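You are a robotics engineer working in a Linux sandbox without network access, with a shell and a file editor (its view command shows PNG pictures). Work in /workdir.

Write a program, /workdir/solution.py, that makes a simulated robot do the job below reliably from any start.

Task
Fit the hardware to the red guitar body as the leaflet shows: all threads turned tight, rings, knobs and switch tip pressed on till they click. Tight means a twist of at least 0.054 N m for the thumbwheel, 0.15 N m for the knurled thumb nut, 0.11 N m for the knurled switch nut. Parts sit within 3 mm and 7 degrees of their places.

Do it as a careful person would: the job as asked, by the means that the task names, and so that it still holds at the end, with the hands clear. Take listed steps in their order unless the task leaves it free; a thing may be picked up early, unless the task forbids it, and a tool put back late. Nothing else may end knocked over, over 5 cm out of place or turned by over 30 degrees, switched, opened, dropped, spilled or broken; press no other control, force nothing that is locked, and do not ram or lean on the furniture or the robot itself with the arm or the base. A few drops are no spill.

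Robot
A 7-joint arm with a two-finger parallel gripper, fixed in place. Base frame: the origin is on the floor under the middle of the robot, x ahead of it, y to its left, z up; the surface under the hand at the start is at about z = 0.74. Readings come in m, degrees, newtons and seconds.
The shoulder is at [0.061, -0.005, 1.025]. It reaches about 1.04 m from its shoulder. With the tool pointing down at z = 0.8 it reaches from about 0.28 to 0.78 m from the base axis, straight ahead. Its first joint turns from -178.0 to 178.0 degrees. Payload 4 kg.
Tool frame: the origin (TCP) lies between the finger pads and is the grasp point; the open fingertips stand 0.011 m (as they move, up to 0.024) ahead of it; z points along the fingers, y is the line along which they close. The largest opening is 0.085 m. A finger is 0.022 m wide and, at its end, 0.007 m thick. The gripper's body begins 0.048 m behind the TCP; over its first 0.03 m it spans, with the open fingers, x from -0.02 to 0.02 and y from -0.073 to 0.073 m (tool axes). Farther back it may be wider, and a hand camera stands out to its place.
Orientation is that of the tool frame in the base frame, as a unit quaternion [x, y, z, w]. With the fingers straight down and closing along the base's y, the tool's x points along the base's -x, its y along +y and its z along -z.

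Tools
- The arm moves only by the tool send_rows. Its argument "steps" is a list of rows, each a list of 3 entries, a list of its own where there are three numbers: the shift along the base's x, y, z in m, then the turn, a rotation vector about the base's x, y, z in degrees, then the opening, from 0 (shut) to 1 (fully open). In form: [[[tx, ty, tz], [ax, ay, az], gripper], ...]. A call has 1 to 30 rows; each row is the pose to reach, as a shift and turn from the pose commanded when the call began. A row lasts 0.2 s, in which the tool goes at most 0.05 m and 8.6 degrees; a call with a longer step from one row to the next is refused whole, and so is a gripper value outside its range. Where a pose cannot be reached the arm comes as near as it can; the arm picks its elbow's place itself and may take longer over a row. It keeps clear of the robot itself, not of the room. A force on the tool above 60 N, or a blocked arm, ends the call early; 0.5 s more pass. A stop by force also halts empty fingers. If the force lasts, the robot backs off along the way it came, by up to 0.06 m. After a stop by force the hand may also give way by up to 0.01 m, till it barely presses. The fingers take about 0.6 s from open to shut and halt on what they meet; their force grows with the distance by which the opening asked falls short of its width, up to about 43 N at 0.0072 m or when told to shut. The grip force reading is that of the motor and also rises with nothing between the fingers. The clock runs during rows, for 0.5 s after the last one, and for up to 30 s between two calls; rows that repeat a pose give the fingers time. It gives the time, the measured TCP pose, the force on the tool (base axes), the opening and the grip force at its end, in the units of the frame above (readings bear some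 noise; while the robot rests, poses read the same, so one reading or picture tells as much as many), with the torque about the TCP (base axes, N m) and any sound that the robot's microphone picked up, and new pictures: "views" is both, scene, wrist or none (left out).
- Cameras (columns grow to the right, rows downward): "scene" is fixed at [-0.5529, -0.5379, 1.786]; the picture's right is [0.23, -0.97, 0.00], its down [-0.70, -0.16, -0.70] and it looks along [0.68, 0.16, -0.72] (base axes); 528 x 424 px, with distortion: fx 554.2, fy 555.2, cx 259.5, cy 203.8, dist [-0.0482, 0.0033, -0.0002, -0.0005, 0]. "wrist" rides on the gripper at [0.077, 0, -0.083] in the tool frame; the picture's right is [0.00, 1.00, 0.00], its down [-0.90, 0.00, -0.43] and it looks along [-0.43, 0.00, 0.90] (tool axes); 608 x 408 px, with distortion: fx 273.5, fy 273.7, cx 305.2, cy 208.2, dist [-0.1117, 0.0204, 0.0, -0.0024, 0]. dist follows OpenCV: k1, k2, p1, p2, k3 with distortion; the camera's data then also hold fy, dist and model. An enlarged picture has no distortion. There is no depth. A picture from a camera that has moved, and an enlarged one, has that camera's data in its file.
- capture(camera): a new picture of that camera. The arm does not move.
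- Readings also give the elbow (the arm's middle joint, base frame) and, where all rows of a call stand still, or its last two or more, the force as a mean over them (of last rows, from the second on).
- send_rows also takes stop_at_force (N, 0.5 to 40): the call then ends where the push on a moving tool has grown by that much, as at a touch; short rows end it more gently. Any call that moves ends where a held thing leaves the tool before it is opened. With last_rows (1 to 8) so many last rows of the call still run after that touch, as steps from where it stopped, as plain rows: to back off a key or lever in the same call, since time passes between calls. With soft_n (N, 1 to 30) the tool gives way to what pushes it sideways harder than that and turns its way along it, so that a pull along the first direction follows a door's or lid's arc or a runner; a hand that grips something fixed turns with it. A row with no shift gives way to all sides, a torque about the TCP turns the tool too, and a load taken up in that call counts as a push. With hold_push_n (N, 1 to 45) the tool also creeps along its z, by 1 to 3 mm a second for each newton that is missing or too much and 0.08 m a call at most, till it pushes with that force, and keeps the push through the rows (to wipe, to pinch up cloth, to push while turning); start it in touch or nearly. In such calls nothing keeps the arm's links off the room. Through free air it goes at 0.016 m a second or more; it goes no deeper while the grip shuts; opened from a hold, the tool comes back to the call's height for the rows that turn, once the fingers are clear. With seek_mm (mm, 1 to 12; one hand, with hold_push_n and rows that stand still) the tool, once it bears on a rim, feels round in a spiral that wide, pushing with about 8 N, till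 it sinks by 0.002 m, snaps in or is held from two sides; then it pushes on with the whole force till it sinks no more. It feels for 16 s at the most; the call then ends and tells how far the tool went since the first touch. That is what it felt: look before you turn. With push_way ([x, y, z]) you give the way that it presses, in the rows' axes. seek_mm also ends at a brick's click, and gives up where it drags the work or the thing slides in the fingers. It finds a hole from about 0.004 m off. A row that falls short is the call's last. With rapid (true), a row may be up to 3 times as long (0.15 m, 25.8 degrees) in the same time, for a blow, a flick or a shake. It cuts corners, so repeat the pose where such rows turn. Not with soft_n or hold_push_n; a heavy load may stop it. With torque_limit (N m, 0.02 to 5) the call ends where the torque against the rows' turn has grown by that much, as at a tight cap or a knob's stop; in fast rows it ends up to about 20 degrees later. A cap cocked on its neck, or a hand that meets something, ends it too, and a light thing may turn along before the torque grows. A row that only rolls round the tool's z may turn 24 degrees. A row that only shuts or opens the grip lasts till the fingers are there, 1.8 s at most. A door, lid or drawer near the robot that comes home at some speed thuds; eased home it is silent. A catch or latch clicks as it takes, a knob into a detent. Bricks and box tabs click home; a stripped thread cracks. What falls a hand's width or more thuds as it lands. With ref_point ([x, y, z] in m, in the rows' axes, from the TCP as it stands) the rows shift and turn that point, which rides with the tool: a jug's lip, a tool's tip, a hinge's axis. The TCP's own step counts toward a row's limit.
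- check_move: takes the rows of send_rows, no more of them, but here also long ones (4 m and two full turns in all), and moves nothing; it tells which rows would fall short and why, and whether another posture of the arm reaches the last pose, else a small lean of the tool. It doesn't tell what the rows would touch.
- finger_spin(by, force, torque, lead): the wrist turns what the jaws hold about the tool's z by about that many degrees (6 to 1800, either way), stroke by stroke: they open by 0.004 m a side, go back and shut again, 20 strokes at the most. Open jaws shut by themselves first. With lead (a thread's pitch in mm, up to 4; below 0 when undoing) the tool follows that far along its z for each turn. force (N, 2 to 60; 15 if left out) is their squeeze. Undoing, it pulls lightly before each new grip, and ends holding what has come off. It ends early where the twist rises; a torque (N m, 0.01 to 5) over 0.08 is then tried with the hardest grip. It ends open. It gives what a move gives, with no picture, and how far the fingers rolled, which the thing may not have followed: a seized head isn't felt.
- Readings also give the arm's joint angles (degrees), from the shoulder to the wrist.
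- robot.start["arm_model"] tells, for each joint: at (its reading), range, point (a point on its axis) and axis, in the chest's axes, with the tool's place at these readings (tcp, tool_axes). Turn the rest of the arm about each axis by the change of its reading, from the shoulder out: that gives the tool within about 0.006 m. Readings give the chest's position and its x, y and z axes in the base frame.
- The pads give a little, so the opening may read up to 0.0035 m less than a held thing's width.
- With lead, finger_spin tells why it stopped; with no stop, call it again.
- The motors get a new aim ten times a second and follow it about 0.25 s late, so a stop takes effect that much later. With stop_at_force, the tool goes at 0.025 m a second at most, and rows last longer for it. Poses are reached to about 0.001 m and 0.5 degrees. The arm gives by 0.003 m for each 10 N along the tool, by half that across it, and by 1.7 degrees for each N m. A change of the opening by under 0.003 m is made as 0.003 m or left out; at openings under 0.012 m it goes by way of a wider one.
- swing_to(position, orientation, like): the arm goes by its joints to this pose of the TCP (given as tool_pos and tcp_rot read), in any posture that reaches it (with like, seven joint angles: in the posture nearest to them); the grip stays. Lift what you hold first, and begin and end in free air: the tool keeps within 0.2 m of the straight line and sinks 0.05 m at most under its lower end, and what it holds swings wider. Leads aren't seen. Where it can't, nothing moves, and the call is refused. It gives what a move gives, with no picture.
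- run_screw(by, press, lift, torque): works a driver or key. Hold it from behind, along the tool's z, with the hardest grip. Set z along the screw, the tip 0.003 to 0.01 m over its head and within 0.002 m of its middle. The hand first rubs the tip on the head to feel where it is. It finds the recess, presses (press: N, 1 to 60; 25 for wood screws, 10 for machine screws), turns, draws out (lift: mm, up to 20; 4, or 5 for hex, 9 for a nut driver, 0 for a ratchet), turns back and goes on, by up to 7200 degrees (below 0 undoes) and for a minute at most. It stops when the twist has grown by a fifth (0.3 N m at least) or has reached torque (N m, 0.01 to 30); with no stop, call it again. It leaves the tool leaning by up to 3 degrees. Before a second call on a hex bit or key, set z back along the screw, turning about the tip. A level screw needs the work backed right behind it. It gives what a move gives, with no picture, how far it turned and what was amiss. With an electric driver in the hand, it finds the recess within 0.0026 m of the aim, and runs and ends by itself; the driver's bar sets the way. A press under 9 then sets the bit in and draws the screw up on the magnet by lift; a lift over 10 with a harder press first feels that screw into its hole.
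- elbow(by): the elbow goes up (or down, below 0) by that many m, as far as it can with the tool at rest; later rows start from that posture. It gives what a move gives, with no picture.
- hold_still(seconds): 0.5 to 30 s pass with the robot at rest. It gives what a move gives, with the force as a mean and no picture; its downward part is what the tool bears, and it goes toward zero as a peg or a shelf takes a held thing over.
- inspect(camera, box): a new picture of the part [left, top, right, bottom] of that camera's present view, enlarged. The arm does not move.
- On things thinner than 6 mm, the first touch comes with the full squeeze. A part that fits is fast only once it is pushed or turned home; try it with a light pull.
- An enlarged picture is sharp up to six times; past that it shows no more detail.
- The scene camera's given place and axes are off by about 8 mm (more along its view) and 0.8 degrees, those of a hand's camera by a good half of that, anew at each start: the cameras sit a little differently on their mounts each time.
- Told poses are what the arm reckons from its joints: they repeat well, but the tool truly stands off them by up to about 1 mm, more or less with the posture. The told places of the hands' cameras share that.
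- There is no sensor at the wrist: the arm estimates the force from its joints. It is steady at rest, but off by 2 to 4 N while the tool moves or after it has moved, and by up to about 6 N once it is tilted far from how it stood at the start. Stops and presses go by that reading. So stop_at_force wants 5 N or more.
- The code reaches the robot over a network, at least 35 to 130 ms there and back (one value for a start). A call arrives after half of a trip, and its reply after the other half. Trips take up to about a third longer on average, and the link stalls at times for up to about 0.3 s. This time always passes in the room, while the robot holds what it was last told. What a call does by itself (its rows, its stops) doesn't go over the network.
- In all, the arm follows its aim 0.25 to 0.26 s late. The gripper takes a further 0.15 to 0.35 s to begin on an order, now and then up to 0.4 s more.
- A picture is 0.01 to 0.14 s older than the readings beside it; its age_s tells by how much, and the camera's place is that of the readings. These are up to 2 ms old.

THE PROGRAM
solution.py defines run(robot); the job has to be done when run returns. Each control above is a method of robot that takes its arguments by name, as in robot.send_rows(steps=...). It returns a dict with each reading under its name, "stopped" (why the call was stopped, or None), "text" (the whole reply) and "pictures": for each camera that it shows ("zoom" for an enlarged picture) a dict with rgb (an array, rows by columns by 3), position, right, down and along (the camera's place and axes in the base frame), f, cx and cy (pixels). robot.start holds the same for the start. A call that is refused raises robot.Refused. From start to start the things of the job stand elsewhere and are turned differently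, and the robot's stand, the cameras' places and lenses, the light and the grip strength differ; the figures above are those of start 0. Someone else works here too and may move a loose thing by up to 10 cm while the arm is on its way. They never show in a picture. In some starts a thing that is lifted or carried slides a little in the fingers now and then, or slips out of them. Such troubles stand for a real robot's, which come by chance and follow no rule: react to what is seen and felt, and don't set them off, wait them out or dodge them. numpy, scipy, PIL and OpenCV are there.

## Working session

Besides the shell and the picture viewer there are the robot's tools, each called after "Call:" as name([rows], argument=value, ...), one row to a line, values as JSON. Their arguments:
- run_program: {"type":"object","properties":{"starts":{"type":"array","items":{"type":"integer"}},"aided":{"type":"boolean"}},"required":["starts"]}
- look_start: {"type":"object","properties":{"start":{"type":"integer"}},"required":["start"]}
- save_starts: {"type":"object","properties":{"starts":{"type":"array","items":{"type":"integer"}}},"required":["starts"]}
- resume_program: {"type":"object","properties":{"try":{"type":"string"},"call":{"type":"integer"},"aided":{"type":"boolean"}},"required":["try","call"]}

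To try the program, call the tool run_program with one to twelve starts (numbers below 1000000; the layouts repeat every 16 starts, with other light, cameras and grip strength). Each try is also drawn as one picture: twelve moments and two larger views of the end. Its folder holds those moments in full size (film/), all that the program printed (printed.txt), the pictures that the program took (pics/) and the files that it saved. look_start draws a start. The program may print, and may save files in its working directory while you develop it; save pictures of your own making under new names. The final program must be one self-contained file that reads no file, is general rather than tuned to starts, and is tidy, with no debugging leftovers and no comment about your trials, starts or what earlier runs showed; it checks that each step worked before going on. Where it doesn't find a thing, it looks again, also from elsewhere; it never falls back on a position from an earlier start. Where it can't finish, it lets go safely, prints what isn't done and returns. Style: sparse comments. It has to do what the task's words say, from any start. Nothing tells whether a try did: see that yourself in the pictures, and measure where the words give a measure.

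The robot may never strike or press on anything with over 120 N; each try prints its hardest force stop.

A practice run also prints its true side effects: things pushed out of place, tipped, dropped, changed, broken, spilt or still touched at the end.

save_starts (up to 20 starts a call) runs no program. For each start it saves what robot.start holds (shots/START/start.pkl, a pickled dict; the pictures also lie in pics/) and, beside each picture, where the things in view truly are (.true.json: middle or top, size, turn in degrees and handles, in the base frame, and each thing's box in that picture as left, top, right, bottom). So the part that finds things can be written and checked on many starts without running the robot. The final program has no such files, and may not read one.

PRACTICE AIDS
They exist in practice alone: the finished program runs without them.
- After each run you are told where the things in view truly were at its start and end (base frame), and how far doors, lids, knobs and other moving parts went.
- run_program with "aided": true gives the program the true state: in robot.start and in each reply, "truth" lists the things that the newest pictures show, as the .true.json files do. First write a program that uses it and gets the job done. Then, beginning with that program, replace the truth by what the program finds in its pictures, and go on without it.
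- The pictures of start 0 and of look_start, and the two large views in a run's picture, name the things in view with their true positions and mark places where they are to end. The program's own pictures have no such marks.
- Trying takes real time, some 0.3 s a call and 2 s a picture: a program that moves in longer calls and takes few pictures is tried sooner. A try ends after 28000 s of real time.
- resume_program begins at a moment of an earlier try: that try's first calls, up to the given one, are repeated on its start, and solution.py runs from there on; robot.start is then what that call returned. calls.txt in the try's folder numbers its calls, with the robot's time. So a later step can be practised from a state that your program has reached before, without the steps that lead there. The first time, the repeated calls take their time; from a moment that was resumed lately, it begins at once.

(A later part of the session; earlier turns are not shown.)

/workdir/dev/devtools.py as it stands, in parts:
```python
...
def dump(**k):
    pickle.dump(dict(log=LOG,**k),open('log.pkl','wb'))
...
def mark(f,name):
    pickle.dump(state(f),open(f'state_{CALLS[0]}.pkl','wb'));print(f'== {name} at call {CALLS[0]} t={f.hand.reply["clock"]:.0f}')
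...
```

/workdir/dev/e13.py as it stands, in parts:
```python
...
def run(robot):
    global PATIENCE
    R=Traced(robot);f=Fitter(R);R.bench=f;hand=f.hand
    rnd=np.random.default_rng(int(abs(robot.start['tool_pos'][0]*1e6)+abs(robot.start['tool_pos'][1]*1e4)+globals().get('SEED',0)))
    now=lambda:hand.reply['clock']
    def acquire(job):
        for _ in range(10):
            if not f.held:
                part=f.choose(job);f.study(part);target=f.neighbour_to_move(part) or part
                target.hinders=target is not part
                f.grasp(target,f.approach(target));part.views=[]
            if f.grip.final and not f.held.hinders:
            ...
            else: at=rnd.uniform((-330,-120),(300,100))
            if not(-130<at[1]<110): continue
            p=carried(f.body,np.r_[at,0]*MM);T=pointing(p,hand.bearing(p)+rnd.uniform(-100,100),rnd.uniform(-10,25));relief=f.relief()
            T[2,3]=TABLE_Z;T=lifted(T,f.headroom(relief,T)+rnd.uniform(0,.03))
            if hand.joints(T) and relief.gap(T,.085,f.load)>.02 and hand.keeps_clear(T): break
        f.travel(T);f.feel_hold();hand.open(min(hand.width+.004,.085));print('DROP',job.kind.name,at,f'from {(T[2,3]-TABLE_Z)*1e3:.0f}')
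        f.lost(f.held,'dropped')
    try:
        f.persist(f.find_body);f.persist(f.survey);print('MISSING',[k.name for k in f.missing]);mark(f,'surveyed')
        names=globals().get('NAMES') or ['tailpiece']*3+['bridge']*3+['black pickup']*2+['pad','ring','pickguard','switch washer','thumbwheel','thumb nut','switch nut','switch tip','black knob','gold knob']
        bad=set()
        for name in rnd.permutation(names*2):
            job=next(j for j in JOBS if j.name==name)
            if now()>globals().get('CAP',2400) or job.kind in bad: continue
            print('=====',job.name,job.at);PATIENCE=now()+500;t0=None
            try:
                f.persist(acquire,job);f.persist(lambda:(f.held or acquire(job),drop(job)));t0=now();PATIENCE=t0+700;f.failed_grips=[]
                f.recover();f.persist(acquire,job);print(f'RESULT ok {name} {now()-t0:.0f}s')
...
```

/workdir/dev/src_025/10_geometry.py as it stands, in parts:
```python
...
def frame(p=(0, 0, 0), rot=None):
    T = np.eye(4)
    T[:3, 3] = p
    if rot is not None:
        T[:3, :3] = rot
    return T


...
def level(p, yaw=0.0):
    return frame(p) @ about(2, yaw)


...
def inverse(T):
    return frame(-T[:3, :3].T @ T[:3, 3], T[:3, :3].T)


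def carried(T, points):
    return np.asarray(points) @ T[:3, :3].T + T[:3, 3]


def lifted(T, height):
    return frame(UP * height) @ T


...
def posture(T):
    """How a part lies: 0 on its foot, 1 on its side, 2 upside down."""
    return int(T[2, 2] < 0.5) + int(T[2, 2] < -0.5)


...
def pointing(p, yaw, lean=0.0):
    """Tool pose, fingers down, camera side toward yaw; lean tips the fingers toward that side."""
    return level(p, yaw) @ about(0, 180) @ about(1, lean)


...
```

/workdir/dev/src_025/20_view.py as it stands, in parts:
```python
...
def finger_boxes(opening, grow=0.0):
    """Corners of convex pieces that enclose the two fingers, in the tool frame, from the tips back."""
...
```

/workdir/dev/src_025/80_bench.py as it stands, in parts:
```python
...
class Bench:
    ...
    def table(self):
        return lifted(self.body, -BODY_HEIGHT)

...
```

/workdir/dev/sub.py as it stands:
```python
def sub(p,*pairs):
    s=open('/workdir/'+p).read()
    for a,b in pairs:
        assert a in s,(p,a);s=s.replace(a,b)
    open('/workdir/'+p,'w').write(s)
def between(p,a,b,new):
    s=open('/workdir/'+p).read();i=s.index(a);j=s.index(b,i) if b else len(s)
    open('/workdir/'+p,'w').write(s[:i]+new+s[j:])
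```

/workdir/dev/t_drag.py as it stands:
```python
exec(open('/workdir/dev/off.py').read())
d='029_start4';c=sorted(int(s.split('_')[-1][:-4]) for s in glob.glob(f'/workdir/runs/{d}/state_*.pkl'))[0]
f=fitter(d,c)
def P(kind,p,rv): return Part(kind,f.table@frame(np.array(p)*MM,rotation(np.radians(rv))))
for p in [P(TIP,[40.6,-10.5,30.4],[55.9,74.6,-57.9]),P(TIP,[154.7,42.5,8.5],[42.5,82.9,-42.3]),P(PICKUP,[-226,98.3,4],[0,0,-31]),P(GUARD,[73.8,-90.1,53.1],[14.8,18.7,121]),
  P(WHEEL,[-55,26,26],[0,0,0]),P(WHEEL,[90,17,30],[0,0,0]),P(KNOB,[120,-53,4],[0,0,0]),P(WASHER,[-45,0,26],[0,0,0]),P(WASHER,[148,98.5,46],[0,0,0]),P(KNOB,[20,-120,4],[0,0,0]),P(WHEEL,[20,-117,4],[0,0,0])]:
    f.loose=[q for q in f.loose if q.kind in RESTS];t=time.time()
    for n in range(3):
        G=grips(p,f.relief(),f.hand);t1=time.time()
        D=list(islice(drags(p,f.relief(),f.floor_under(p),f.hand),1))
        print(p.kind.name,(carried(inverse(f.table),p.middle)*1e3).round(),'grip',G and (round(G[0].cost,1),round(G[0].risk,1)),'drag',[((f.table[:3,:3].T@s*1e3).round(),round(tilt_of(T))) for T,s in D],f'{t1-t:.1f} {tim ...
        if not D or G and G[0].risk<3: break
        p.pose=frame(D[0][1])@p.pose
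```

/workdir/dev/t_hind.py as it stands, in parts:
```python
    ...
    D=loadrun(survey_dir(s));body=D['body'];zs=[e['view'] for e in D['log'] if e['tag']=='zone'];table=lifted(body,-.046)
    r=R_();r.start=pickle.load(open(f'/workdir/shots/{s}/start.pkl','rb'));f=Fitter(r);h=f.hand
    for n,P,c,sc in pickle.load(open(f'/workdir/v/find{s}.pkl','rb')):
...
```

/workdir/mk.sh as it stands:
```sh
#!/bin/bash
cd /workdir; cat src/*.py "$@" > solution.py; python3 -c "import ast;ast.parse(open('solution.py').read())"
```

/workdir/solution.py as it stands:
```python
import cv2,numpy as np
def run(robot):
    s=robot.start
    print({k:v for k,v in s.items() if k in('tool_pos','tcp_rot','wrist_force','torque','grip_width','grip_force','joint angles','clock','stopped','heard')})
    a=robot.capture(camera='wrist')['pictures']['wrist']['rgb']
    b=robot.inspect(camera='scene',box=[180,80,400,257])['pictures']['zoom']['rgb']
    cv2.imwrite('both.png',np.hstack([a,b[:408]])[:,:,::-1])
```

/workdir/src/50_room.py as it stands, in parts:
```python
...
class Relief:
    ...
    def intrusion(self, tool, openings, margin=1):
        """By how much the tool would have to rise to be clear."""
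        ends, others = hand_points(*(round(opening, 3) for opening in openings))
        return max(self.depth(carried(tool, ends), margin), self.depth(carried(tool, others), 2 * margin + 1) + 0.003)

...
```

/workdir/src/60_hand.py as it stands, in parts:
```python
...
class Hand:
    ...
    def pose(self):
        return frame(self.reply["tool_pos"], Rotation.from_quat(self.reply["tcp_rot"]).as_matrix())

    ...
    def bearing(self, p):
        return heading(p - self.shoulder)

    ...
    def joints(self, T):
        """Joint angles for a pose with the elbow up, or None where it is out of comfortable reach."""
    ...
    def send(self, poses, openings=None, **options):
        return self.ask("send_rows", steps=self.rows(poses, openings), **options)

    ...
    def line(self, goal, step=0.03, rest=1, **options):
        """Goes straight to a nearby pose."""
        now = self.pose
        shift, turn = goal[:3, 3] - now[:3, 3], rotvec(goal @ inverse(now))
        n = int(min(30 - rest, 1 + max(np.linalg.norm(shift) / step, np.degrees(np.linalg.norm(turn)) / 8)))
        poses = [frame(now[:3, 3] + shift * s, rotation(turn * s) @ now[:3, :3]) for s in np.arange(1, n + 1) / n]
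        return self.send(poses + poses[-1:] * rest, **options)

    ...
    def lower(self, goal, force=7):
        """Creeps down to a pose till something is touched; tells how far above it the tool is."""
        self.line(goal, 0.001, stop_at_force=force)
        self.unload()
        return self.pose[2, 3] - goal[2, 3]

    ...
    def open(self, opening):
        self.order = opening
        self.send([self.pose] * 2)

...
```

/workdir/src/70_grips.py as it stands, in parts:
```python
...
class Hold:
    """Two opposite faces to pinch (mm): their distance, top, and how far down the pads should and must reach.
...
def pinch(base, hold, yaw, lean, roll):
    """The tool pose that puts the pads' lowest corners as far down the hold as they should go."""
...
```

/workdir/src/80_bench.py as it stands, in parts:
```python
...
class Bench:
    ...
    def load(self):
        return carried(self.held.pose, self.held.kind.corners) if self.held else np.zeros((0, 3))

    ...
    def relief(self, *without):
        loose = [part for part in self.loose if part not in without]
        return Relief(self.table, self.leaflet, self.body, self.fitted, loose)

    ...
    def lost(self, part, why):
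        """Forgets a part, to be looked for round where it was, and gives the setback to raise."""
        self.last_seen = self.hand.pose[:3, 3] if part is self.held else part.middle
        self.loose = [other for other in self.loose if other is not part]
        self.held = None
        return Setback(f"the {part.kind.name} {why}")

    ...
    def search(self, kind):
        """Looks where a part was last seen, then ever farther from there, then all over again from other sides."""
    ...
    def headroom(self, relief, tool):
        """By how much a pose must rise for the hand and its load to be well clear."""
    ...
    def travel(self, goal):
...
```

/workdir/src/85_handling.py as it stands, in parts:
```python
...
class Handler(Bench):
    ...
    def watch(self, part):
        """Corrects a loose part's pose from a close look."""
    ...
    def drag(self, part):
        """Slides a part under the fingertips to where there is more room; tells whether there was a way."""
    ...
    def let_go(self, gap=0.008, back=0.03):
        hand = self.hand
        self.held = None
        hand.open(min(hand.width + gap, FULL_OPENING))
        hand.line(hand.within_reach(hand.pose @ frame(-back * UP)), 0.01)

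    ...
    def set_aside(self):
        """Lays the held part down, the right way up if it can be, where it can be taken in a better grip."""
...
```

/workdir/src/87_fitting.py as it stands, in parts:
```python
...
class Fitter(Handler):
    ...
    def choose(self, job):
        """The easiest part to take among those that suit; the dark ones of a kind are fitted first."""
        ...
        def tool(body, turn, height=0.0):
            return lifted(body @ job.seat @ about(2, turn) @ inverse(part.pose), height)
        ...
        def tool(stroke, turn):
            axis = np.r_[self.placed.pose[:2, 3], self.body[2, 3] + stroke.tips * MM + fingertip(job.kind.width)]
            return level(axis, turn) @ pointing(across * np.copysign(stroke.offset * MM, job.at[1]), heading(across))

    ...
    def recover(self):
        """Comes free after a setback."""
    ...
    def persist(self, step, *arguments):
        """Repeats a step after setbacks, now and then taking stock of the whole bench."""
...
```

```bash
cd /workdir; cat > /tmp/t.py <<'E'
exec(open('/workdir/dev/t_drag.py').read().split('for p in [P(')[0])
f.loose=[q for q in f.loose if q.kind in RESTS];R=f.relief();print(carried(inverse(f.table),f.hand.shoulder)*1e3)
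p=P(KNOB,[20,-120,4],[0,0,0]);top=frame(p.middle+UP*.0065)
for lean in (0,15,-15,30):
  print(lean,[(bool(f.hand.joints(T)),round(float(R.intrusion(T,[0],2))*1e3)) for yaw in range(-120,121,30) for T in [pinch(top@frame(-f.table[:3,1]*.007),Hold(0,0,0,0),f.hand.bearing(p.middle)+yaw,lean,0)]])
for b in finger_boxes(0)[::2]: print((b*1e3).round(1)[[0,3,4,7,8,11,15]].tolist())
E
python3 /tmp/t.py
```

```text
[-170.81 -463.66  284.71]
0 [(True, 8), (True, 16), (True, 16), (True, 16), (True, 16), (True, -1), (True, 8), (True, 16), (True, 16)]
15 [(True, 8), (True, 12), (True, 12), (False, 15), (False, 23), (False, 23), (True, 23), (True, 15), (True, 11)]
-15 [(True, 23), (True, 15), (True, 11), (True, 12), (True, 12), (True, 4), (True, 8), (True, 12), (True, 12)]
30 [(True, 10), (True, 13), (True, 13), (False, 8), (False, 18), (False, 18), (True, 18), (True, 18), (True, 10)]Traceback (most recent call last):
  File "/tmp/t.py", line 6, in <module>
    for b in finger_boxes(0)[::2]: print((b*1e3).round(1)[[0,3,4,7,8,11,15]].tolist())
                                         ~~~~~~~~~~~~~~~~^^^^^^^^^^^^^^^^^^^
IndexError: index 8 is out of bounds for axis 0 with size 8
```

```bash
cd /workdir; python3 - <<'E'
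exec(open('dev/sub.py').read())
between('src/70_grips.py',"    top = frame(part.middle","    tools = [tool for tool in tools if free",'''    top = part.middle + UP * (kind.postures[posture(part.pose)] @ kind.middle)[2, 3]
    dx, dy = np.add((6.5, 3), kind.width / MM / 4)
    tools = [pinch(level(top, hand.bearing(top) + yaw), Hold(0, 0, 0, 0, at=at), 0, lean, 0) for lean, at, yaw in product(
        (0, 12, -12, 25, -25), product((0, dx, -dx), (0, dy, -dy)), sorted(range(-150, 151, 15), key=abs))]

    def free(T):
        return hand.joints(lifted(T, 0.01)) and relief.intrusion(T, [0]) < -0.001 and relief.gap(T, 0) > 0.008
''')
E
timeout 500 python3 dev/t_drag.py | sed 's/np.float64//g; s/array//g'
```

```text
switch tip [ 43. -19.  31.] grip [] drag [(([-0., 11.,  0.]), 0)] 1.8 0.4
switch tip [43. -8. 31.] grip ((12.8), (4.8)) drag [(([-0., 11.,  0.]), 0)] 0.1 0.4
switch tip [43.  3. 31.] grip ((11.0), (3.1)) drag [(([  0., -11.,  -0.]), 0)] 0.1 0.4
switch tip [160.  35.   8.] grip [] drag [(([ 23., -28.,  -0.]), 0)] 1.6 0.4
switch tip [183.   8.   8.] grip ((3.7), (0.0)) drag [(([  4., -10.,  -0.]), 0)] 0.1 0.5
pickup [-226.   98.   15.] grip ((8.2), (0.5)) drag [(([-8., 21.,  0.]), 0)] 0.2 0.4
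pickguard [ 74. -90.  54.] grip ((22.4), (5.6)) drag [(([-4., 10.,  0.]), 0)] 0.5 0.4
pickguard [ 70. -80.  54.] grip ((22.8), (5.3)) drag [(([-23.,  28.,   0.]), 0)] 0.4 0.4
pickguard [ 47. -52.  54.] grip ((11.9), (6.1)) drag [(([-10.,  -6.,   0.]), 0)] 0.4 0.5
thumbwheel [-55.  26.  29.] grip [] drag [(([ 12., -34.,  -0.]), 12)] 1.0 0.4
thumbwheel [-43.  -8.  28.] grip ((12.1), (3.7)) drag [(([-4., 10.,  0.]), 0)] 0.3 0.4
thumbwheel [-46.   3.  28.] grip ((2.2), (1.4)) drag [(([  0., -11.,  -0.]), 0)] 0.3 0.4
thumbwheel [90. 17. 33.] grip [] drag [(([ 31., -18.,  -0.]), 0)] 1.0 0.4
thumbwheel [121.  -1.  32.] grip ((0.6), (0.4)) drag [(([11.,  2., -0.]), 0)] 0.3 0.5
knob [120. -53.  10.] grip [] drag [] 2.1 0.4
switch washer [-45.  -0.  27.] grip [] drag [(([-0., 11.,  0.]), 0)] 0.9 0.4
switch washer [-45.  11.  27.] grip [] drag [(([  0., -11.,  -0.]), 0)] 0.9 0.4
switch washer [-45.  -0.  27.] grip [] drag [(([-0., 11.,  0.]), 0)] 0.9 0.4
switch washer [148.  98.  47.] grip ((4.6), (3.7)) drag [(([22., -4., -0.]), 0)] 0.2 0.4
switch washer [170.  95.  47.] grip ((4.4), (3.7)) drag [(([-7., -8.,  0.]), 0)] 0.2 0.4
switch washer [163.  86.  47.] grip ((4.6), (3.7)) drag [(([ 4., 10., -0.]), 0)] 0.2 0.4
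knob [  20. -120.   10.] grip [] drag [(([ 12., -34.,  -0.]), 0)] 1.8 0.4
knob [  32. -154.   10.] grip ((0.0), (0.0)) drag [(([-11.,  -2.,   0.]), 0)] 0.2 0.4
thumbwheel [  20. -117.    7.] grip [] drag [(([  0., -36.,  -0.]), 12)] 0.7 0.4
thumbwheel [  20. -153.    6.] grip ((0.9), (0.4)) drag [(([11., -2., -0.]), 0)] 0.2 0.4
```

```bash
cd /workdir; python3 - <<'E'
s=open('dev/e13.py').read()
head=s[:s.index("    try:\n        f.persist(f.find_body)")]
open('dev/e15.py','w').write(head+'''    J={j.name:j for j in JOBS}
    def washer():
        f.persist(acquire,J['switch washer']);f.held.hinders=bool(rnd.integers(2));print('ON','table' if f.held.hinders else 'body');f.persist(f.set_aside)
        V=[(47,0,'cur'),(47,0,0),(47,0,'p6'),(41,0,0),(41,0,1.5),(41,15,0),(41,30,0),(41,0,'p10'),(41,15,1.5)]
        def trial(op,lean,act):
            part=f.choose(J['switch washer']);hand.order=op*MM;yaw=hand.bearing(part.middle)+rnd.uniform(-60,60)
            T=lambda:pinch(level(part.pose[:3,3]),Hold(36,2,2,1.4),yaw,lean,0)
            for _ in range(30):
                if hand.joints(lifted(T(),.01)) and f.relief(part).intrusion(T(),(.036,op*MM),2)<.0012: break
                yaw=hand.bearing(part.middle)+rnd.uniform(-150,150)
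            else: return print('TRIAL none')
            f.travel(T()@frame(-.045*UP));f.watch(part);tool=T()
            hand.line(tool@frame(-.028*UP),rest=2);hand.line(lifted(tool,.001),.003,stop_at_force=8)
            hand.lower(lifted(tool,-.006));z0=hand.pose[2,3]-tool[2,3];F0=hand.reply['wrist_force'][2]
            if act=='cur': hand.line(lifted(hand.pose,.0007))
            elif isinstance(act,float): hand.line(lifted(hand.pose,-act*MM))
            if isinstance(act,str) and act[0]=='p':
                hand.send([hand.pose]*12,[op*MM]*6+[.027]*6,hold_push_n=int(act[1:]),push_way=[0,0,-1]);hand.order=.027
            else: hand.open(.027)
            w1,F1,z1=hand.width,hand.reply['wrist_force'][2],hand.pose[2,3]-tool[2,3]
            hand.line(lifted(hand.pose,.016),.004);w2=hand.width
            hand.line(lifted(hand.pose,.01));hand.send([hand.pose]*5);w3=hand.width
            print(f'TRIAL {op},{lean},{act} {"OK" if w3>.031 else "no"} z0={z0*1e3:.1f} F0={F0:.1f} z1={z1*1e3:.1f} F1={F1:.1f} w={w1*1e3:.1f},{w2*1e3:.1f},{w3*1e3:.1f}')
            if w3>.031: hand.line(lifted(tool,.006));hand.lower(lifted(tool,-.001))
            f.let_go(.012);part.views=[]
        for k in range(45):
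            if now()>1100: break
            f.persist(trial,*V[k%len(V)])
    def dragging():
        for name in ['switch tip','black knob','black pickup','bridge','ring']:
            if now()>450: break
            p=f.choose(J[name]);a=p.middle;print('DRAG',name);ok=f.drag(p);b=p.middle;f.lost(p,'');f.search(p.kind);c=f.loose[-1].middle
            print(f'DRAGGED {name} {ok} asked {(b-a)*1e3} got {(c-a)*1e3}')
        for name,at in [('thumbwheel',(-53,24)),('switch tip',(50,-26)),('thumb nut',(92,14)),('gold knob',(-42,-22))]:
            if now()>1000: break
            job=J[name];print('=====',name);f.persist(acquire,job)
            p=carried(f.body,np.r_[at,0]*MM);T=pointing(p,hand.bearing(p),0);T=frame((p-carried(T,f.held.middle))*(1,1,0))@T;T=lifted(T,f.headroom(f.relief(),T)-.008)
            f.travel(lifted(T,.01));hand.line(T);hand.open(hand.width+.006);f.lost(f.held,'');print('DROP',name);t0=now();f.failed_grips=[]
            try:
                f.recover();f.persist(acquire,job);print(f'RESULT ok {name} {now()-t0:.0f}s');f.held.hinders=True;f.persist(lambda:f.held and f.set_aside())
            except (Defeat,Setback) as e: print(f'RESULT FAIL {name}',e)
    try:
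        PATIENCE=1300
        f.persist(f.find_body);f.persist(f.survey);mark(f,'surveyed')
        (washer if any(np.abs(np.subtract(robot.start['tool_pos'],p)).max()<.002 for p in WASHER_STARTS) else dragging)()
    except Exception: _tb.print_exc(file=_sys.stdout)
    dump();print(' '*3000);print('END')
''')
import pickle,glob
P={}
for s in range(16):
    try: P[s]=pickle.load(open(f'shots/{s}/start.pkl','rb'))['tool_pos']
    except Exception as e: print(s,e)
open('/tmp/pre.py','w').write(f'WASHER_STARTS={[list(P[s]) for s in (0,1,4,5)]}\n');print(open('/tmp/pre.py').read())
E
./mk.sh /tmp/pre.py dev/devtools.py dev/e15.py; python3 -m py_compile solution.py
```

```text
WASHER_STARTS=[[0.4872, -0.082, 1.0925], [0.5048, -0.1048, 1.0129], [0.408, -0.3528, 0.9955], [0.4098, -0.2057, 1.104]]
```

Call:
run_program(starts=[0,1,4,5,7,9,10], aided=true)

```text
start 0: the program ran to its end; ended at 426 s after 237 calls; force stops 0; side effects: none; picture: runs/032_start0/film.png
truly, at the start (base frame, m): pickup pad middle [0.151, -0.432, 0.744], turned -133.0 degrees; silver pickup middle [0.024, -0.487, 0.751], turned 65.0 degrees; pickup pad middle [0.521, -0.099, 0.744], turned -130.0 degrees; black pickup middle [0.56, 0.051, 0.751], turned -163.0 degrees; guitar bridge middle [0.711, -0.276, 0.747], turned -122.0 degrees; tailpiece middle [0.798, -0.285, 0.747], turned 29.0 degrees; switch washer middle [0.162, -0.609, 0.746], turned -128.0 degrees; pickguard middle [0.286, -0.637, 0.749], turned -135.0 degrees; pickup ring middle [0.194, -0.532, 0.743], turned 26.0 degrees; pickup ring middle [0.595, -0.164, 0.743], turned -128.0 degrees; thumbwheel middle [0.614, -0.08, 0.747], turned -138.0 degrees; knurled thumb nut middle [0.707, -0.124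, 0.745], turned -99.0 degrees; thumbwheel middle [0.655, -0.041, 0.744], turned -141.0 degrees; knurled thumb nut middle [0.526, -0.008, 0.745], turned -150.0 degrees; gold knob middle [0.104, -0.554, 0.747], turned -91.0 degrees; gold knob middle [0.71, -0.208, 0.747], turned -126.0 degrees
truly, at the end (base frame, m): pickup pad middle [0.151, -0.432, 0.744], turned -133.0 degrees; silver pickup middle [0.024, -0.487, 0.751], turned 65.0 degrees; pickup pad middle [0.521, -0.099, 0.744], turned -130.0 degrees; black pickup middle [0.56, 0.051, 0.751], turned -163.0 degrees; guitar bridge middle [0.711, -0.276, 0.747], turned -122.0 degrees; tailpiece middle [0.877, -0.245, 0.747], turned 21.0 degrees; switch washer middle [0.781, -0.174, 0.741], turned -28.0 degrees; pickguard middle [0.286, -0.637, 0.749], turned -135.0 degrees; pickup ring middle [0.194, -0.532, 0.743], turned 26.0 degrees; pickup ring middle [0.595, -0.164, 0.743], turned -128.0 degrees; thumbwheel middle [0.614, -0.08, 0.747], turned -138.0 degrees; knurled thumb nut middle [0.707, -0.124, 0.745], turned -99.0 degrees; thumbwheel middle [0.655, -0.041, 0.744], turned -141.0 degrees; knurled thumb nut middle [0.526, -0.008, 0.745], turned -150.0 degrees; gold knob middle [0.104, -0.554, 0.747], turned -91.0 degrees; gold knob middle [0.71, -0.208, 0.747], turned -126.0 degrees
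                                                                                                                                                                                                                                                                                                                                                                                                                                                                                                                                                                                                                                                                                                                                                                                                                                                                                                                                                                                                                                                                                                                                                                                                                                                                                                                                                                                                                                                                                                                                                                                                                                                                                                                                                                                                                                                                                                                                                                                                                                                                                                                                                                                                                                                                                                                                                                                                                                                                                                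                                                                                               
END

start 1: the program ran to its end; ended at 445 s after 255 calls; force stops 0; side effects: none; picture: runs/032_start1/film.png
truly, at the start (base frame, m): pickup pad middle [0.525, -0.259, 0.744], turned -121.0 degrees; silver pickup middle [0.48, -0.343, 0.751], turned -74.0 degrees; pickup pad middle [0.432, 0.246, 0.744], turned -103.0 degrees; black pickup middle [0.439, 0.342, 0.751], turned -87.0 degrees; guitar bridge middle [0.781, 0.284, 0.747], turned -38.0 degrees; tailpiece middle [0.702, 0.321, 0.747], turned -179.0 degrees; switch washer middle [0.589, -0.342, 0.749], turned -90.0 degrees; pickguard middle [0.703, -0.298, 0.749], turned -90.0 degrees; pickup ring middle [0.646, -0.407, 0.745], turned 76.0 degrees; pickup ring middle [0.62, 0.258, 0.743], turned -116.0 degrees; thumbwheel middle [0.529, 0.33, 0.751], turned -90.0 degrees; knurled thumb nut middle [0.635, 0.355, 0.745], turned -35.0 degrees; thumbwheel middle [0.529, 0.38, 0.751], turned -90.0 degrees; knurled thumb nut middle [0.383, 0.191, 0.745], turned 98.0 degrees; gold knob middle [0.405, -0.421, 0.747], turned -155.0 degrees; gold knob middle [0.803, 0.371, 0.747], turned 88.0 degrees
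truly, at the end (base frame, m): pickup pad middle [0.525, -0.259, 0.744], turned -121.0 degrees; silver pickup middle [0.48, -0.343, 0.751], turned -74.0 degrees; pickup pad middle [0.432, 0.246, 0.744], turned -103.0 degrees; black pickup middle [0.439, 0.342, 0.751], turned -87.0 degrees; guitar bridge middle [0.781, 0.284, 0.747], turned -38.0 degrees; tailpiece middle [0.702, 0.321, 0.747], turned -179.0 degrees; switch washer middle [0.693, -0.035, 0.759], turned -110.0 degrees; pickguard middle [0.703, -0.298, 0.749], turned -90.0 degrees; pickup ring middle [0.646, -0.407, 0.745], turned 76.0 degrees; pickup ring middle [0.62, 0.258, 0.743], turned -116.0 degrees; thumbwheel middle [0.529, 0.33, 0.751], turned -90.0 degrees; knurled thumb nut middle [0.635, 0.355, 0.745], turned -35.0 degrees; thumbwheel middle [0.529, 0.38, 0.751], turned -90.0 degrees; knurled thumb nut middle [0.383, 0.191, 0.745], turned 98.0 degrees; gold knob middle [0.405, -0.421, 0.747], turned -155.0 degrees; gold knob middle [0.803, 0.371, 0.747], turned 88.0 degrees
                                                                                                                                                                                                                                                                                                                                                                                                                                                                                                                                                                                                                                                                                                                                                                                                                                                                                                                                                                                                                                                                                                                                                                                                                                                                                                                                                                                  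                                                                                                                                                                                                                                                                                                                                                                                                                                                                                                                                                                                                                                                                                                                                                                                                                                                                                                                                                                                                                                                                                                                                                                                                             
END

start 4: the program ran to its end; ended at 833 s after 503 calls; force stops 0; side effects: none; picture: runs/032_start4/film.png
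truly, at the start (base frame, m): pickup pad middle [0.422, -0.417, 0.744], turned 178.0 degrees; silver pickup middle [0.748, -0.551, 0.751], turned -81.0 degrees; pickup pad middle [0.348, 0.105, 0.744], turned 29.0 degrees; black pickup middle [0.409, 0.244, 0.751], turned 111.0 degrees; guitar bridge middle [0.787, 0.209, 0.747], turned 66.0 degrees; tailpiece middle [0.636, 0.203, 0.747], turned 66.0 degrees; switch washer middle [0.556, -0.511, 0.746], turned -94.0 degrees; pickguard middle [0.653, -0.446, 0.749], turned -88.0 degrees; pickup ring middle [0.507, -0.535, 0.745], turned 60.0 degrees; pickup ring middle [0.445, 0.127, 0.743], turned 145.0 degrees; thumbwheel middle [0.493, 0.184, 0.744], turned -95.0 degrees; knurled thumb nut middle [0.559, 0.108, 0.745], turned 10.0 degrees; thumbwheel middle [0.509, 0.227, 0.744], turned -81.0 degrees; knurled thumb nut middle [0.66, 0.275, 0.745], turned -115.0 degrees; gold knob middle [0.382, -0.501, 0.747], turned 127.0 degrees; gold knob middle [0.626, 0.117, 0.747], turned 166.0 degrees
truly, at the end (base frame, m): pickup pad middle [0.422, -0.417, 0.744], turned 178.0 degrees; silver pickup middle [0.748, -0.551, 0.751], turned -81.0 degrees; pickup pad middle [0.348, 0.105, 0.744], turned 29.0 degrees; black pickup middle [0.409, 0.244, 0.751], turned 111.0 degrees; guitar bridge middle [0.787, 0.209, 0.747], turned 66.0 degrees; tailpiece middle [0.636, 0.203, 0.747], turned 66.0 degrees; switch washer middle [0.648, -0.212, 0.745], turned 85.0 degrees; pickguard middle [0.653, -0.446, 0.749], turned -88.0 degrees; pickup ring middle [0.474, -0.552, 0.743], turned 0.0 degrees; pickup ring middle [0.445, 0.127, 0.743], turned 145.0 degrees; thumbwheel middle [0.493, 0.184, 0.744], turned -95.0 degrees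; knurled thumb nut middle [0.559, 0.108, 0.745], turned 10.0 degrees; thumbwheel middle [0.509, 0.227, 0.744], turned -81.0 degrees; knurled thumb nut middle [0.66, 0.275, 0.745], turned -115.0 degrees; gold knob middle [0.382, -0.501, 0.747], turned 127.0 degrees; gold knob middle [0.626, 0.117, 0.747], turned 166.0 degrees
                                                                                                                                                                                                                                                                                                                                                                                                                                                                                                                                                                                                                                                                                                                                                                                                                                                                                                                                                                                                                                                                                                                                                                                                                                                                                                                                                                                                                                                                                                                                                                                                                                                                                                                                                                                                                                                                                                                                                                                                                                                                                                                                                        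                                                                                                                                                                                                                                                                                                                                                                                                                                       
END

start 5: the program ran to its end; ended at 1023 s after 604 calls; force stops 3, the hardest at 60 N; side effects: none; picture: runs/032_start5/film.png
truly, at the start (base frame, m): pickup pad middle [0.022, -0.655, 0.744], turned 1.0 degrees; silver pickup middle [0.076, -0.575, 0.751], turned -174.0 degrees; pickup pad middle [0.703, -0.121, 0.744], turned -108.0 degrees; black pickup middle [0.534, -0.016, 0.751], turned 0.0 degrees; guitar bridge middle [0.6, -0.273, 0.747], turned -141.0 degrees; tailpiece middle [0.709, -0.224, 0.747], turned -51.0 degrees; switch washer middle [0.139, -0.623, 0.749], turned -135.0 degrees; pickguard middle [0.251, -0.673, 0.749], turned -135.0 degrees; pickup ring middle [0.182, -0.573, 0.743], turned -135.0 degrees; pickup ring middle [0.529, -0.185, 0.743], turned -136.0 degrees; thumbwheel middle [0.58, -0.121, 0.744], turned -132.0 degrees; knurled thumb nut middle [0.489, -0.083, 0.745], turned 79.0 degrees; thumbwheel middle [0.634, -0.096, 0.745], turned -145.0 degrees; knurled thumb nut middle [0.652, -0.165, 0.745], turned 141.0 degrees; gold knob middle [0.312, -0.762, 0.747], turned 154.0 degrees; gold knob middle [0.755, -0.318, 0.747], turned 102.0 degrees
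truly, at the end (base frame, m): pickup pad middle [0.022, -0.655, 0.744], turned 1.0 degrees; silver pickup middle [0.076, -0.575, 0.751], turned -174.0 degrees; pickup pad middle [0.703, -0.121, 0.744], turned -108.0 degrees; black pickup middle [0.534, -0.016, 0.751], turned 0.0 degrees; guitar bridge middle [0.6, -0.273, 0.747], turned -141.0 degrees; tailpiece middle [0.709, -0.224, 0.747], turned -51.0 degrees; switch washer middle [0.554, -0.248, 0.744], turned -116.0 degrees; pickguard middle [0.251, -0.673, 0.749], turned -135.0 degrees; pickup ring middle [0.182, -0.573, 0.743], turned -135.0 degrees; pickup ring middle [0.529, -0.185, 0.743], turned -136.0 degrees; thumbwheel middle [0.58, -0.121, 0.744], turned -132.0 degrees; knurled thumb nut middle [0.489, -0.083, 0.745], turned 79.0 degrees; thumbwheel middle [0.634, -0.096, 0.745], turned -145.0 degrees; knurled thumb nut middle [0.652, -0.165, 0.745], turned 141.0 degrees; gold knob middle [0.312, -0.762, 0.747], turned 154.0 degrees; gold knob middle [0.755, -0.318, 0.747], turned 102.0 degrees
                                                                                                                                                                                                                                                                                                                                                                                                                                                                                                                                                                                                                                                                                                                                                                                                                                                                                                                                                                                                                                                                                                                                                                                                                                                                                                                                                                      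                                                                                                                                                                                                                                                                                                                                                                                                                                                                                                                                                                                                                                                                                                                                                                                                                                                                                                                                                                                                                                                                                                                                                                                                                         
END

start 7: the program ran to its end; ended at 1186 s after 668 calls; force stops 0; side effects: none; picture: runs/032_start7/film.png
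truly, at the start (base frame, m): pickup pad middle [0.058, -0.561, 0.744], turned -130.0 degrees; silver pickup middle [0.05, -0.663, 0.751], turned -144.0 degrees; pickup pad middle [0.544, -0.095, 0.744], turned -110.0 degrees; black pickup middle [0.477, -0.157, 0.751], turned 66.0 degrees; guitar bridge middle [0.657, -0.344, 0.747], turned -102.0 degrees; tailpiece middle [0.714, -0.463, 0.747], turned -68.0 degrees; switch washer middle [0.104, -0.729, 0.749], turned -135.0 degrees; pickguard middle [0.216, -0.779, 0.749], turned -135.0 degrees; pickup ring middle [0.181, -0.688, 0.743], turned -137.0 degrees; pickup ring middle [0.513, -0.277, 0.743], turned -135.0 degrees; thumbwheel middle [0.549, -0.221, 0.744], turned -133.0 degrees; knurled thumb nut middle [0.399, -0.193, 0.745], turned -64.0 degrees; thumbwheel middle [0.572, -0.176, 0.751], turned -135.0 degrees; knurled thumb nut middle [0.481, -0.297, 0.745], turned -146.0 degrees; gold knob middle [0.341, -0.847, 0.747], turned -13.0 degrees; gold knob middle [0.765, -0.304, 0.747], turned 9.0 degrees
truly, at the end (base frame, m): pickup pad middle [0.058, -0.561, 0.744], turned -130.0 degrees; silver pickup middle [0.05, -0.663, 0.751], turned -144.0 degrees; pickup pad middle [0.544, -0.095, 0.744], turned -110.0 degrees; black pickup middle [0.487, -0.155, 0.751], turned 66.0 degrees; guitar bridge middle [0.666, -0.345, 0.747], turned -102.0 degrees; tailpiece middle [0.714, -0.463, 0.747], turned -68.0 degrees; switch washer middle [0.104, -0.729, 0.749], turned -135.0 degrees; pickguard middle [0.216, -0.779, 0.749], turned -135.0 degrees; pickup ring middle [0.178, -0.689, 0.743], turned -138.0 degrees; pickup ring middle [0.513, -0.277, 0.743], turned -135.0 degrees; knurled thumb nut middle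 [0.399, -0.193, 0.745], turned -64.0 degrees; thumbwheel middle [0.436, -0.217, 0.742], turned -155.0 degrees; knurled thumb nut middle [0.481, -0.297, 0.745], turned -146.0 degrees; gold knob middle [0.765, -0.304, 0.747], turned 9.0 degrees; black knob middle [0.673, -0.23, 0.747], turned -123.0 degrees; knurled switch nut middle [0.136, -0.616, 0.743], turned 20.0 degrees
                                                                                                                                                                                                                                                                                                                                                                                                                                                                                                                                                                                                                                                                                                                                                                                                                                                                                                                                                                                                                                                                                                                                                                                                                                                                                                                                                                                                                                                                                                                                                                                                                                                                                                                                                                                                                                                                                                                                                                                                                                                                                                     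                                                                                                                                                                                                                                                                                                                                                                                                                                                                                          
END

start 9: the program ran to its end; ended at 1051 s after 601 calls; force stops 0; side effects: none; picture: runs/032_start9/film.png
truly, at the start (base frame, m): pickup pad middle [0.08, -0.46, 0.744], turned -138.0 degrees; silver pickup middle [0.005, -0.504, 0.751], turned 101.0 degrees; pickup pad middle [0.448, -0.064, 0.744], turned -134.0 degrees; black pickup middle [0.529, -0.042, 0.751], turned -55.0 degrees; guitar bridge middle [0.723, -0.249, 0.747], turned -46.0 degrees; tailpiece middle [0.759, -0.349, 0.747], turned -122.0 degrees; switch washer middle [0.139, -0.623, 0.749], turned -135.0 degrees; pickguard middle [0.259, -0.675, 0.749], turned -141.0 degrees; pickup ring middle [0.169, -0.567, 0.743], turned 41.0 degrees; pickup ring middle [0.558, -0.17, 0.743], turned 72.0 degrees; thumbwheel middle [0.586, -0.117, 0.744], turned -127.0 degrees; knurled thumb nut middle [0.58, 0.015, 0.745], turned -99.0 degrees; thumbwheel middle [0.607, -0.07, 0.751], turned -135.0 degrees; knurled thumb nut middle [0.438, -0.116, 0.745], turned -48.0 degrees; gold knob middle [0.025, -0.591, 0.747], turned 152.0 degrees; gold knob middle [0.629, -0.241, 0.747], turned 114.0 degrees
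truly, at the end (base frame, m): pickup pad middle [0.08, -0.46, 0.744], turned -138.0 degrees; silver pickup middle [0.005, -0.504, 0.751], turned 101.0 degrees; pickup pad middle [0.448, -0.064, 0.744], turned -134.0 degrees; black pickup middle [0.517, -0.02, 0.751], turned -55.0 degrees; guitar bridge middle [0.732, -0.249, 0.747], turned -46.0 degrees; tailpiece middle [0.759, -0.349, 0.747], turned -122.0 degrees; switch washer middle [0.139, -0.623, 0.749], turned -135.0 degrees; pickguard middle [0.259, -0.675, 0.749], turned -141.0 degrees; pickup ring middle [0.169, -0.567, 0.743], turned 41.0 degrees; pickup ring middle [0.558, -0.17, 0.743], turned 72.0 degrees; thumbwheel middle [0.129, -0.498, 0.742], turned -178.0 degrees; knurled thumb nut middle [0.652, -0.291, 0.745], turned -95.0 degrees; gold knob middle [0.025, -0.591, 0.747], turned 152.0 degrees; gold knob middle [0.629, -0.241, 0.747], turned 114.0 degrees; black knob middle [0.683, -0.125, 0.747], turned -156.0 degrees; black knob middle [0.369, -0.34, 0.773], turned -111.0 degrees
                                                                                                                                                                                                                                                                                                                                                                                                                                                                                                                                                                                                                                                                                                                                                                                                                                                                                                                                                                                                                                                                                                                                                                                                                                                                                                                                                                             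                                                                                                                                                                                                                                                                                                                                                                                                                                                                                                                                                                                                                                                                                                                                                                                                                                                                                                                                                                                                                                                                                                                                                                                                                  
END

start 10: the program ran to its end; ended at 952 s after 529 calls; force stops 0; side effects: none; picture: runs/032_start10/film.png
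truly, at the start (base frame, m): pickup pad middle [0.117, -0.692, 0.744], turned -42.0 degrees; silver pickup middle [0.035, -0.605, 0.751], turned 48.0 degrees; pickup pad middle [0.545, -0.177, 0.744], turned -152.0 degrees; black pickup middle [0.575, -0.09, 0.751], turned 70.0 degrees; guitar bridge middle [0.758, -0.147, 0.747], turned -122.0 degrees; tailpiece middle [0.802, -0.423, 0.747], turned -173.0 degrees; switch washer middle [0.21, -0.694, 0.749], turned -135.0 degrees; pickguard middle [0.322, -0.743, 0.749], turned -135.0 degrees; pickup ring middle [0.173, -0.619, 0.743], turned 59.0 degrees; pickup ring middle [0.61, -0.257, 0.743], turned -133.0 degrees; thumbwheel middle [0.643, -0.176, 0.751], turned -135.0 degrees; knurled thumb nut middle [0.763, -0.298, 0.745], turned 173.0 degrees; thumbwheel middle [0.695, -0.156, 0.744], turned -144.0 degrees; knurled thumb nut middle [0.489, -0.121, 0.745], turned -83.0 degrees; gold knob middle [0.209, -0.409, 0.747], turned -18.0 degrees; gold knob middle [0.716, -0.274, 0.747], turned -8.0 degrees
truly, at the end (base frame, m): pickup pad middle [0.117, -0.692, 0.744], turned -42.0 degrees; silver pickup middle [0.035, -0.605, 0.751], turned 48.0 degrees; pickup pad middle [0.545, -0.177, 0.744], turned -152.0 degrees; black pickup middle [0.587, -0.091, 0.751], turned 70.0 degrees; guitar bridge middle [0.765, -0.152, 0.747], turned -122.0 degrees; tailpiece middle [0.802, -0.423, 0.747], turned -173.0 degrees; switch washer middle [0.21, -0.694, 0.749], turned -135.0 degrees; pickguard middle [0.322, -0.743, 0.749], turned -135.0 degrees; pickup ring middle [0.19, -0.598, 0.743], turned 63.0 degrees; pickup ring middle [0.61, -0.257, 0.743], turned -133.0 degrees; knurled thumb nut middle [0.248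, -0.657, 0.745], turned 127.0 degrees; thumbwheel middle [0.663, -0.106, 0.742], turned -139.0 degrees; knurled thumb nut middle [0.371, -0.53, 0.775], turned -127.0 degrees; gold knob middle [0.209, -0.409, 0.747], turned -18.0 degrees; gold knob middle [0.716, -0.274, 0.747], turned -8.0 degrees; black knob middle [0.29, -0.658, 0.747], turned 12.0 degrees
                                                                                                                                                                                                                                                                                                                                                                                                                                                                                                                                                                                                                                                                                                                                                                                                                                                                                                                                                                                                                                                                                                                                                                                                                                                                                                                                                                                                                                                                                                                                                                                                                                                                                                                                                                                                                                                                                                                                                                                                                                                                                                                      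                                                                                                                                                                                                                                                                                                                                                                                                                                                                         
END
```

```bash
cd /workdir; for s in 0 1 4 5; do echo == $s; grep -E "^TRIAL|^ON|Error|Defeat" runs/032_start$s/printed.txt | cut -c7-80 | head -40; done; grep -h "^Setback" runs/032_start[0145]/printed.txt | sort | uniq -c
```

```text
== 0
le
none
none
none
none
none
41,15,0 OK z0=-0.1 F0=5.5 z1=1.1 F1=6.9 w=33.2,33.2,33.2
41,30,0 OK z0=0.1 F0=0.1 z1=0.8 F1=2.9 w=33.2,33.2,33.2
none
41,15,1.5 OK z0=-0.1 F0=0.8 z1=0.9 F1=4.3 w=33.2,33.2,33.2
none
none
none
none
none
41,15,0 OK z0=0.0 F0=1.3 z1=1.1 F1=2.1 w=33.2,33.2,33.2
41,30,0 no z0=-0.0 F0=4.5 z1=2.4 F1=8.1 w=27.6,27.6,27.6
none
41,15,1.5 OK z0=0.1 F0=6.1 z1=0.9 F1=7.3 w=33.2,33.2,33.2
none
none
none
none
none
41,15,0 no z0=0.0 F0=0.5 z1=3.2 F1=3.5 w=26.7,26.7,26.7
41,30,0 no z0=0.1 F0=2.0 z1=2.7 F1=4.4 w=27.6,27.6,27.6
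none
41,15,1.5 no z0=0.2 F0=0.1 z1=2.9 F1=5.4 w=27.3,27.3,27.3
none
none
none
none
none
41,15,0 no z0=0.2 F0=1.3 z1=2.8 F1=4.1 w=27.3,27.3,27.3
41,30,0 no z0=-0.1 F0=2.6 z1=2.9 F1=3.5 w=26.7,26.7,26.7
none
41,15,1.5 no z0=-0.3 F0=0.6 z1=2.7 F1=5.2 w=26.0,26.0,26.0
none
none
none
== 1
y
47,0,cur no z0=-2.1 F0=2.1 z1=1.8 F1=6.4 w=26.7,26.7,26.7
47,0,0 no z0=-2.2 F0=0.7 z1=1.9 F1=6.0 w=26.7,26.7,26.7
47,0,p6 no z0=-2.4 F0=1.0 z1=1.8 F1=6.1 w=26.7,26.7,26.7
41,0,0 no z0=-1.5 F0=1.8 z1=1.9 F1=5.5 w=26.7,26.7,26.7
41,0,1.5 no z0=-1.5 F0=1.1 z1=2.1 F1=6.9 w=27.2,27.2,27.2
41,15,0 no z0=-0.9 F0=2.0 z1=1.7 F1=4.2 w=27.2,27.6,27.6
41,30,0 no z0=-1.2 F0=1.1 z1=-0.1 F1=2.1 w=27.6,27.6,27.6
41,0,p10 no z0=-0.6 F0=3.1 z1=2.4 F1=9.5 w=27.2,27.2,27.2
41,15,1.5 no z0=-0.4 F0=1.7 z1=2.4 F1=8.0 w=26.7,26.7,26.7
47,0,cur no z0=-2.3 F0=4.6 z1=1.6 F1=7.5 w=26.7,26.7,26.7
47,0,0 no z0=-2.2 F0=0.1 z1=1.8 F1=5.1 w=26.7,26.7,26.7
47,0,p6 no z0=-2.2 F0=4.5 z1=-0.1 F1=5.7 w=27.2,27.2,27.2
none
none
none
none
none
none
none
none
none
none
none
none
none
none
none
none
none
none
none
none
none
none
none
none
none
none
none
== 4
y
47,0,cur no z0=-1.4 F0=1.9 z1=2.6 F1=6.8 w=27.2,27.2,27.2
47,0,0 no z0=-1.5 F0=2.3 z1=2.6 F1=5.8 w=28.3,28.3,28.3
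47,0,p6 no z0=-1.4 F0=2.8 z1=2.8 F1=6.2 w=26.9,26.9,26.9
41,0,0 no z0=-0.9 F0=2.4 z1=2.4 F1=7.1 w=27.2,27.2,27.2
41,0,1.5 no z0=-0.8 F0=1.6 z1=2.6 F1=9.0 w=27.2,27.2,27.2
41,15,0 OK z0=-0.3 F0=1.3 z1=0.5 F1=2.6 w=33.3,33.3,33.3
41,30,0 OK z0=-0.7 F0=0.8 z1=0.1 F1=2.9 w=33.3,33.3,33.3
41,0,p10 no z0=-0.5 F0=2.7 z1=2.8 F1=9.3 w=26.9,26.9,26.9
41,15,1.5 no z0=-0.9 F0=1.3 z1=2.5 F1=8.7 w=27.2,26.9,26.9
47,0,cur no z0=-1.3 F0=6.4 z1=2.6 F1=9.3 w=26.9,26.9,26.9
47,0,0 no z0=-1.8 F0=2.7 z1=2.4 F1=7.6 w=26.9,26.9,26.9
47,0,p6 no z0=-1.7 F0=-0.7 z1=2.5 F1=5.6 w=25.2,25.2,25.2
41,0,0 no z0=-0.6 F0=0.5 z1=2.7 F1=6.0 w=27.2,27.2,27.2
41,0,1.5 no z0=-0.8 F0=2.9 z1=2.5 F1=7.6 w=28.3,28.3,28.3
41,15,0 no z0=-0.5 F0=2.2 z1=2.3 F1=6.9 w=27.2,27.2,27.2
41,30,0 no z0=-0.8 F0=1.5 z1=2.3 F1=5.2 w=27.2,27.2,27.2
41,0,p10 no z0=-0.3 F0=6.4 z1=2.6 F1=9.9 w=27.7,27.7,27.7
41,15,1.5 no z0=-0.4 F0=0.9 z1=2.2 F1=8.2 w=26.9,26.9,26.9
47,0,cur no z0=-1.5 F0=2.6 z1=2.7 F1=7.2 w=26.9,26.9,26.9
47,0,0 no z0=-1.9 F0=2.4 z1=2.3 F1=6.5 w=26.9,26.9,26.9
47,0,p6 no z0=-1.4 F0=3.2 z1=2.9 F1=6.2 w=27.7,27.7,27.7
41,0,0 no z0=-0.4 F0=2.6 z1=2.8 F1=7.2 w=25.2,28.3,28.3
41,0,1.5 no z0=-0.3 F0=2.5 z1=2.9 F1=8.0 w=27.7,27.2,27.2
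41,15,0 OK z0=-0.2 F0=0.2 z1=0.6 F1=1.5 w=33.3,33.3,33.3
41,30,0 OK z0=-0.4 F0=1.9 z1=0.4 F1=3.9 w=33.3,33.3,33.3
41,0,p10 no z0=-0.4 F0=2.1 z1=2.8 F1=10.4 w=26.9,26.9,26.9
41,15,1.5 no z0=-0.7 F0=1.0 z1=2.6 F1=8.2 w=23.5,26.9,26.9
47,0,cur no z0=-1.3 F0=4.5 z1=2.8 F1=9.5 w=27.2,26.9,26.9
47,0,0 no z0=-1.3 F0=6.3 z1=0.9 F1=9.5 w=27.2,27.2,27.2
47,0,p6 no z0=-1.5 F0=1.9 z1=2.8 F1=1.7 w=27.2,27.2,27.2
none
none
none
none
none
none
none
none
none
== 5
y
47,0,cur no z0=-1.3 F0=0.8 z1=3.0 F1=5.0 w=26.7,26.7,26.7
47,0,0 no z0=-1.5 F0=5.0 z1=2.3 F1=11.0 w=27.5,27.2,27.2
47,0,p6 no z0=-1.5 F0=1.5 z1=3.3 F1=7.2 w=22.7,27.2,27.2
41,0,0 no z0=-0.4 F0=2.3 z1=3.0 F1=5.4 w=27.2,27.2,27.2
41,0,1.5 no z0=0.2 F0=3.0 z1=2.9 F1=0.7 w=26.7,26.7,26.7
41,15,0 no z0=-0.3 F0=0.9 z1=2.8 F1=5.6 w=26.7,26.7,26.7
41,30,0 no z0=-0.6 F0=-0.3 z1=2.5 F1=5.1 w=26.7,26.7,26.7
41,0,p10 no z0=-0.4 F0=1.6 z1=2.9 F1=8.7 w=27.2,27.2,27.2
41,15,1.5 no z0=-0.5 F0=0.5 z1=2.7 F1=6.4 w=24.0,26.7,26.7
47,0,cur no z0=-1.2 F0=-0.2 z1=2.8 F1=6.5 w=26.7,26.7,26.7
47,0,0 no z0=-1.3 F0=0.9 z1=2.6 F1=6.2 w=26.7,26.7,26.7
47,0,p6 no z0=-1.0 F0=1.7 z1=3.1 F1=5.4 w=27.5,27.2,27.2
41,0,0 no z0=-0.1 F0=-0.1 z1=3.1 F1=3.7 w=27.2,26.7,26.7
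41,0,1.5 no z0=0.3 F0=2.0 z1=3.0 F1=9.1 w=27.2,27.2,27.2
41,15,0 no z0=-0.5 F0=0.6 z1=2.4 F1=5.0 w=27.2,27.2,27.2
41,30,0 OK z0=0.3 F0=2.2 z1=1.0 F1=2.9 w=33.3,33.3,33.3
41,0,p10 no z0=-0.4 F0=0.8 z1=2.6 F1=10.0 w=27.5,27.2,27.2
41,15,1.5 no z0=-0.1 F0=1.5 z1=2.3 F1=7.5 w=27.5,27.5,27.5
47,0,cur no z0=-1.5 F0=0.8 z1=2.8 F1=5.5 w=27.5,27.5,27.5
47,0,0 no z0=-1.4 F0=0.0 z1=2.9 F1=5.5 w=27.2,27.2,27.2
47,0,p6 no z0=-1.4 F0=-0.2 z1=2.6 F1=5.0 w=27.5,27.5,27.5
41,0,0 no z0=-0.2 F0=1.0 z1=3.0 F1=3.3 w=27.2,27.2,27.2
41,0,1.5 no z0=-0.6 F0=0.8 z1=2.7 F1=8.2 w=26.7,26.7,26.7
41,15,0 OK z0=-0.4 F0=0.5 z1=0.7 F1=1.7 w=33.3,33.3,33.3
41,30,0 OK z0=-0.2 F0=-0.7 z1=0.8 F1=3.5 w=33.3,33.3,33.3
41,0,p10 no z0=-0.8 F0=0.3 z1=2.7 F1=8.3 w=28.0,27.5,27.5
41,15,1.5 no z0=-0.3 F0=-0.6 z1=2.7 F1=2.0 w=26.7,26.7,26.7
47,0,cur no z0=-1.0 F0=0.5 z1=3.1 F1=4.7 w=26.7,26.7,26.7
47,0,0 no z0=-1.2 F0=0.8 z1=2.7 F1=5.9 w=26.7,26.7,26.7
47,0,p6 no z0=-1.4 F0=1.0 z1=2.7 F1=5.4 w=27.5,27.2,27.2
41,0,0 no z0=-0.1 F0=1.0 z1=2.6 F1=6.6 w=27.5,27.5,27.5
41,0,1.5 no z0=-0.0 F0=0.1 z1=2.8 F1=7.6 w=26.7,26.7,26.7
41,15,0 no z0=0.1 F0=1.0 z1=2.6 F1=5.3 w=27.2,27.2,27.2
41,30,0 OK z0=0.1 F0=1.4 z1=0.7 F1=1.3 w=33.3,33.3,33.3
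41,0,p10 no z0=-0.2 F0=0.4 z1=2.6 F1=0.2 w=28.0,28.0,28.0
41,15,1.5 OK z0=-0.1 F0=0.3 z1=0.8 F1=5.7 w=33.3,33.3,33.3
47,0,cur no z0=-1.2 F0=0.4 z1=2.7 F1=4.3 w=27.2,27.2,27.2
47,0,0 no z0=-1.2 F0=0.7 z1=3.0 F1=5.2 w=27.2,27.2,27.2
47,0,p6 no z0=-1.6 F0=-0.7 z1=3.3 F1=-1.4 w=25.3,26.7,26.7
     11 Setback: the switch washer is not where it was.
```

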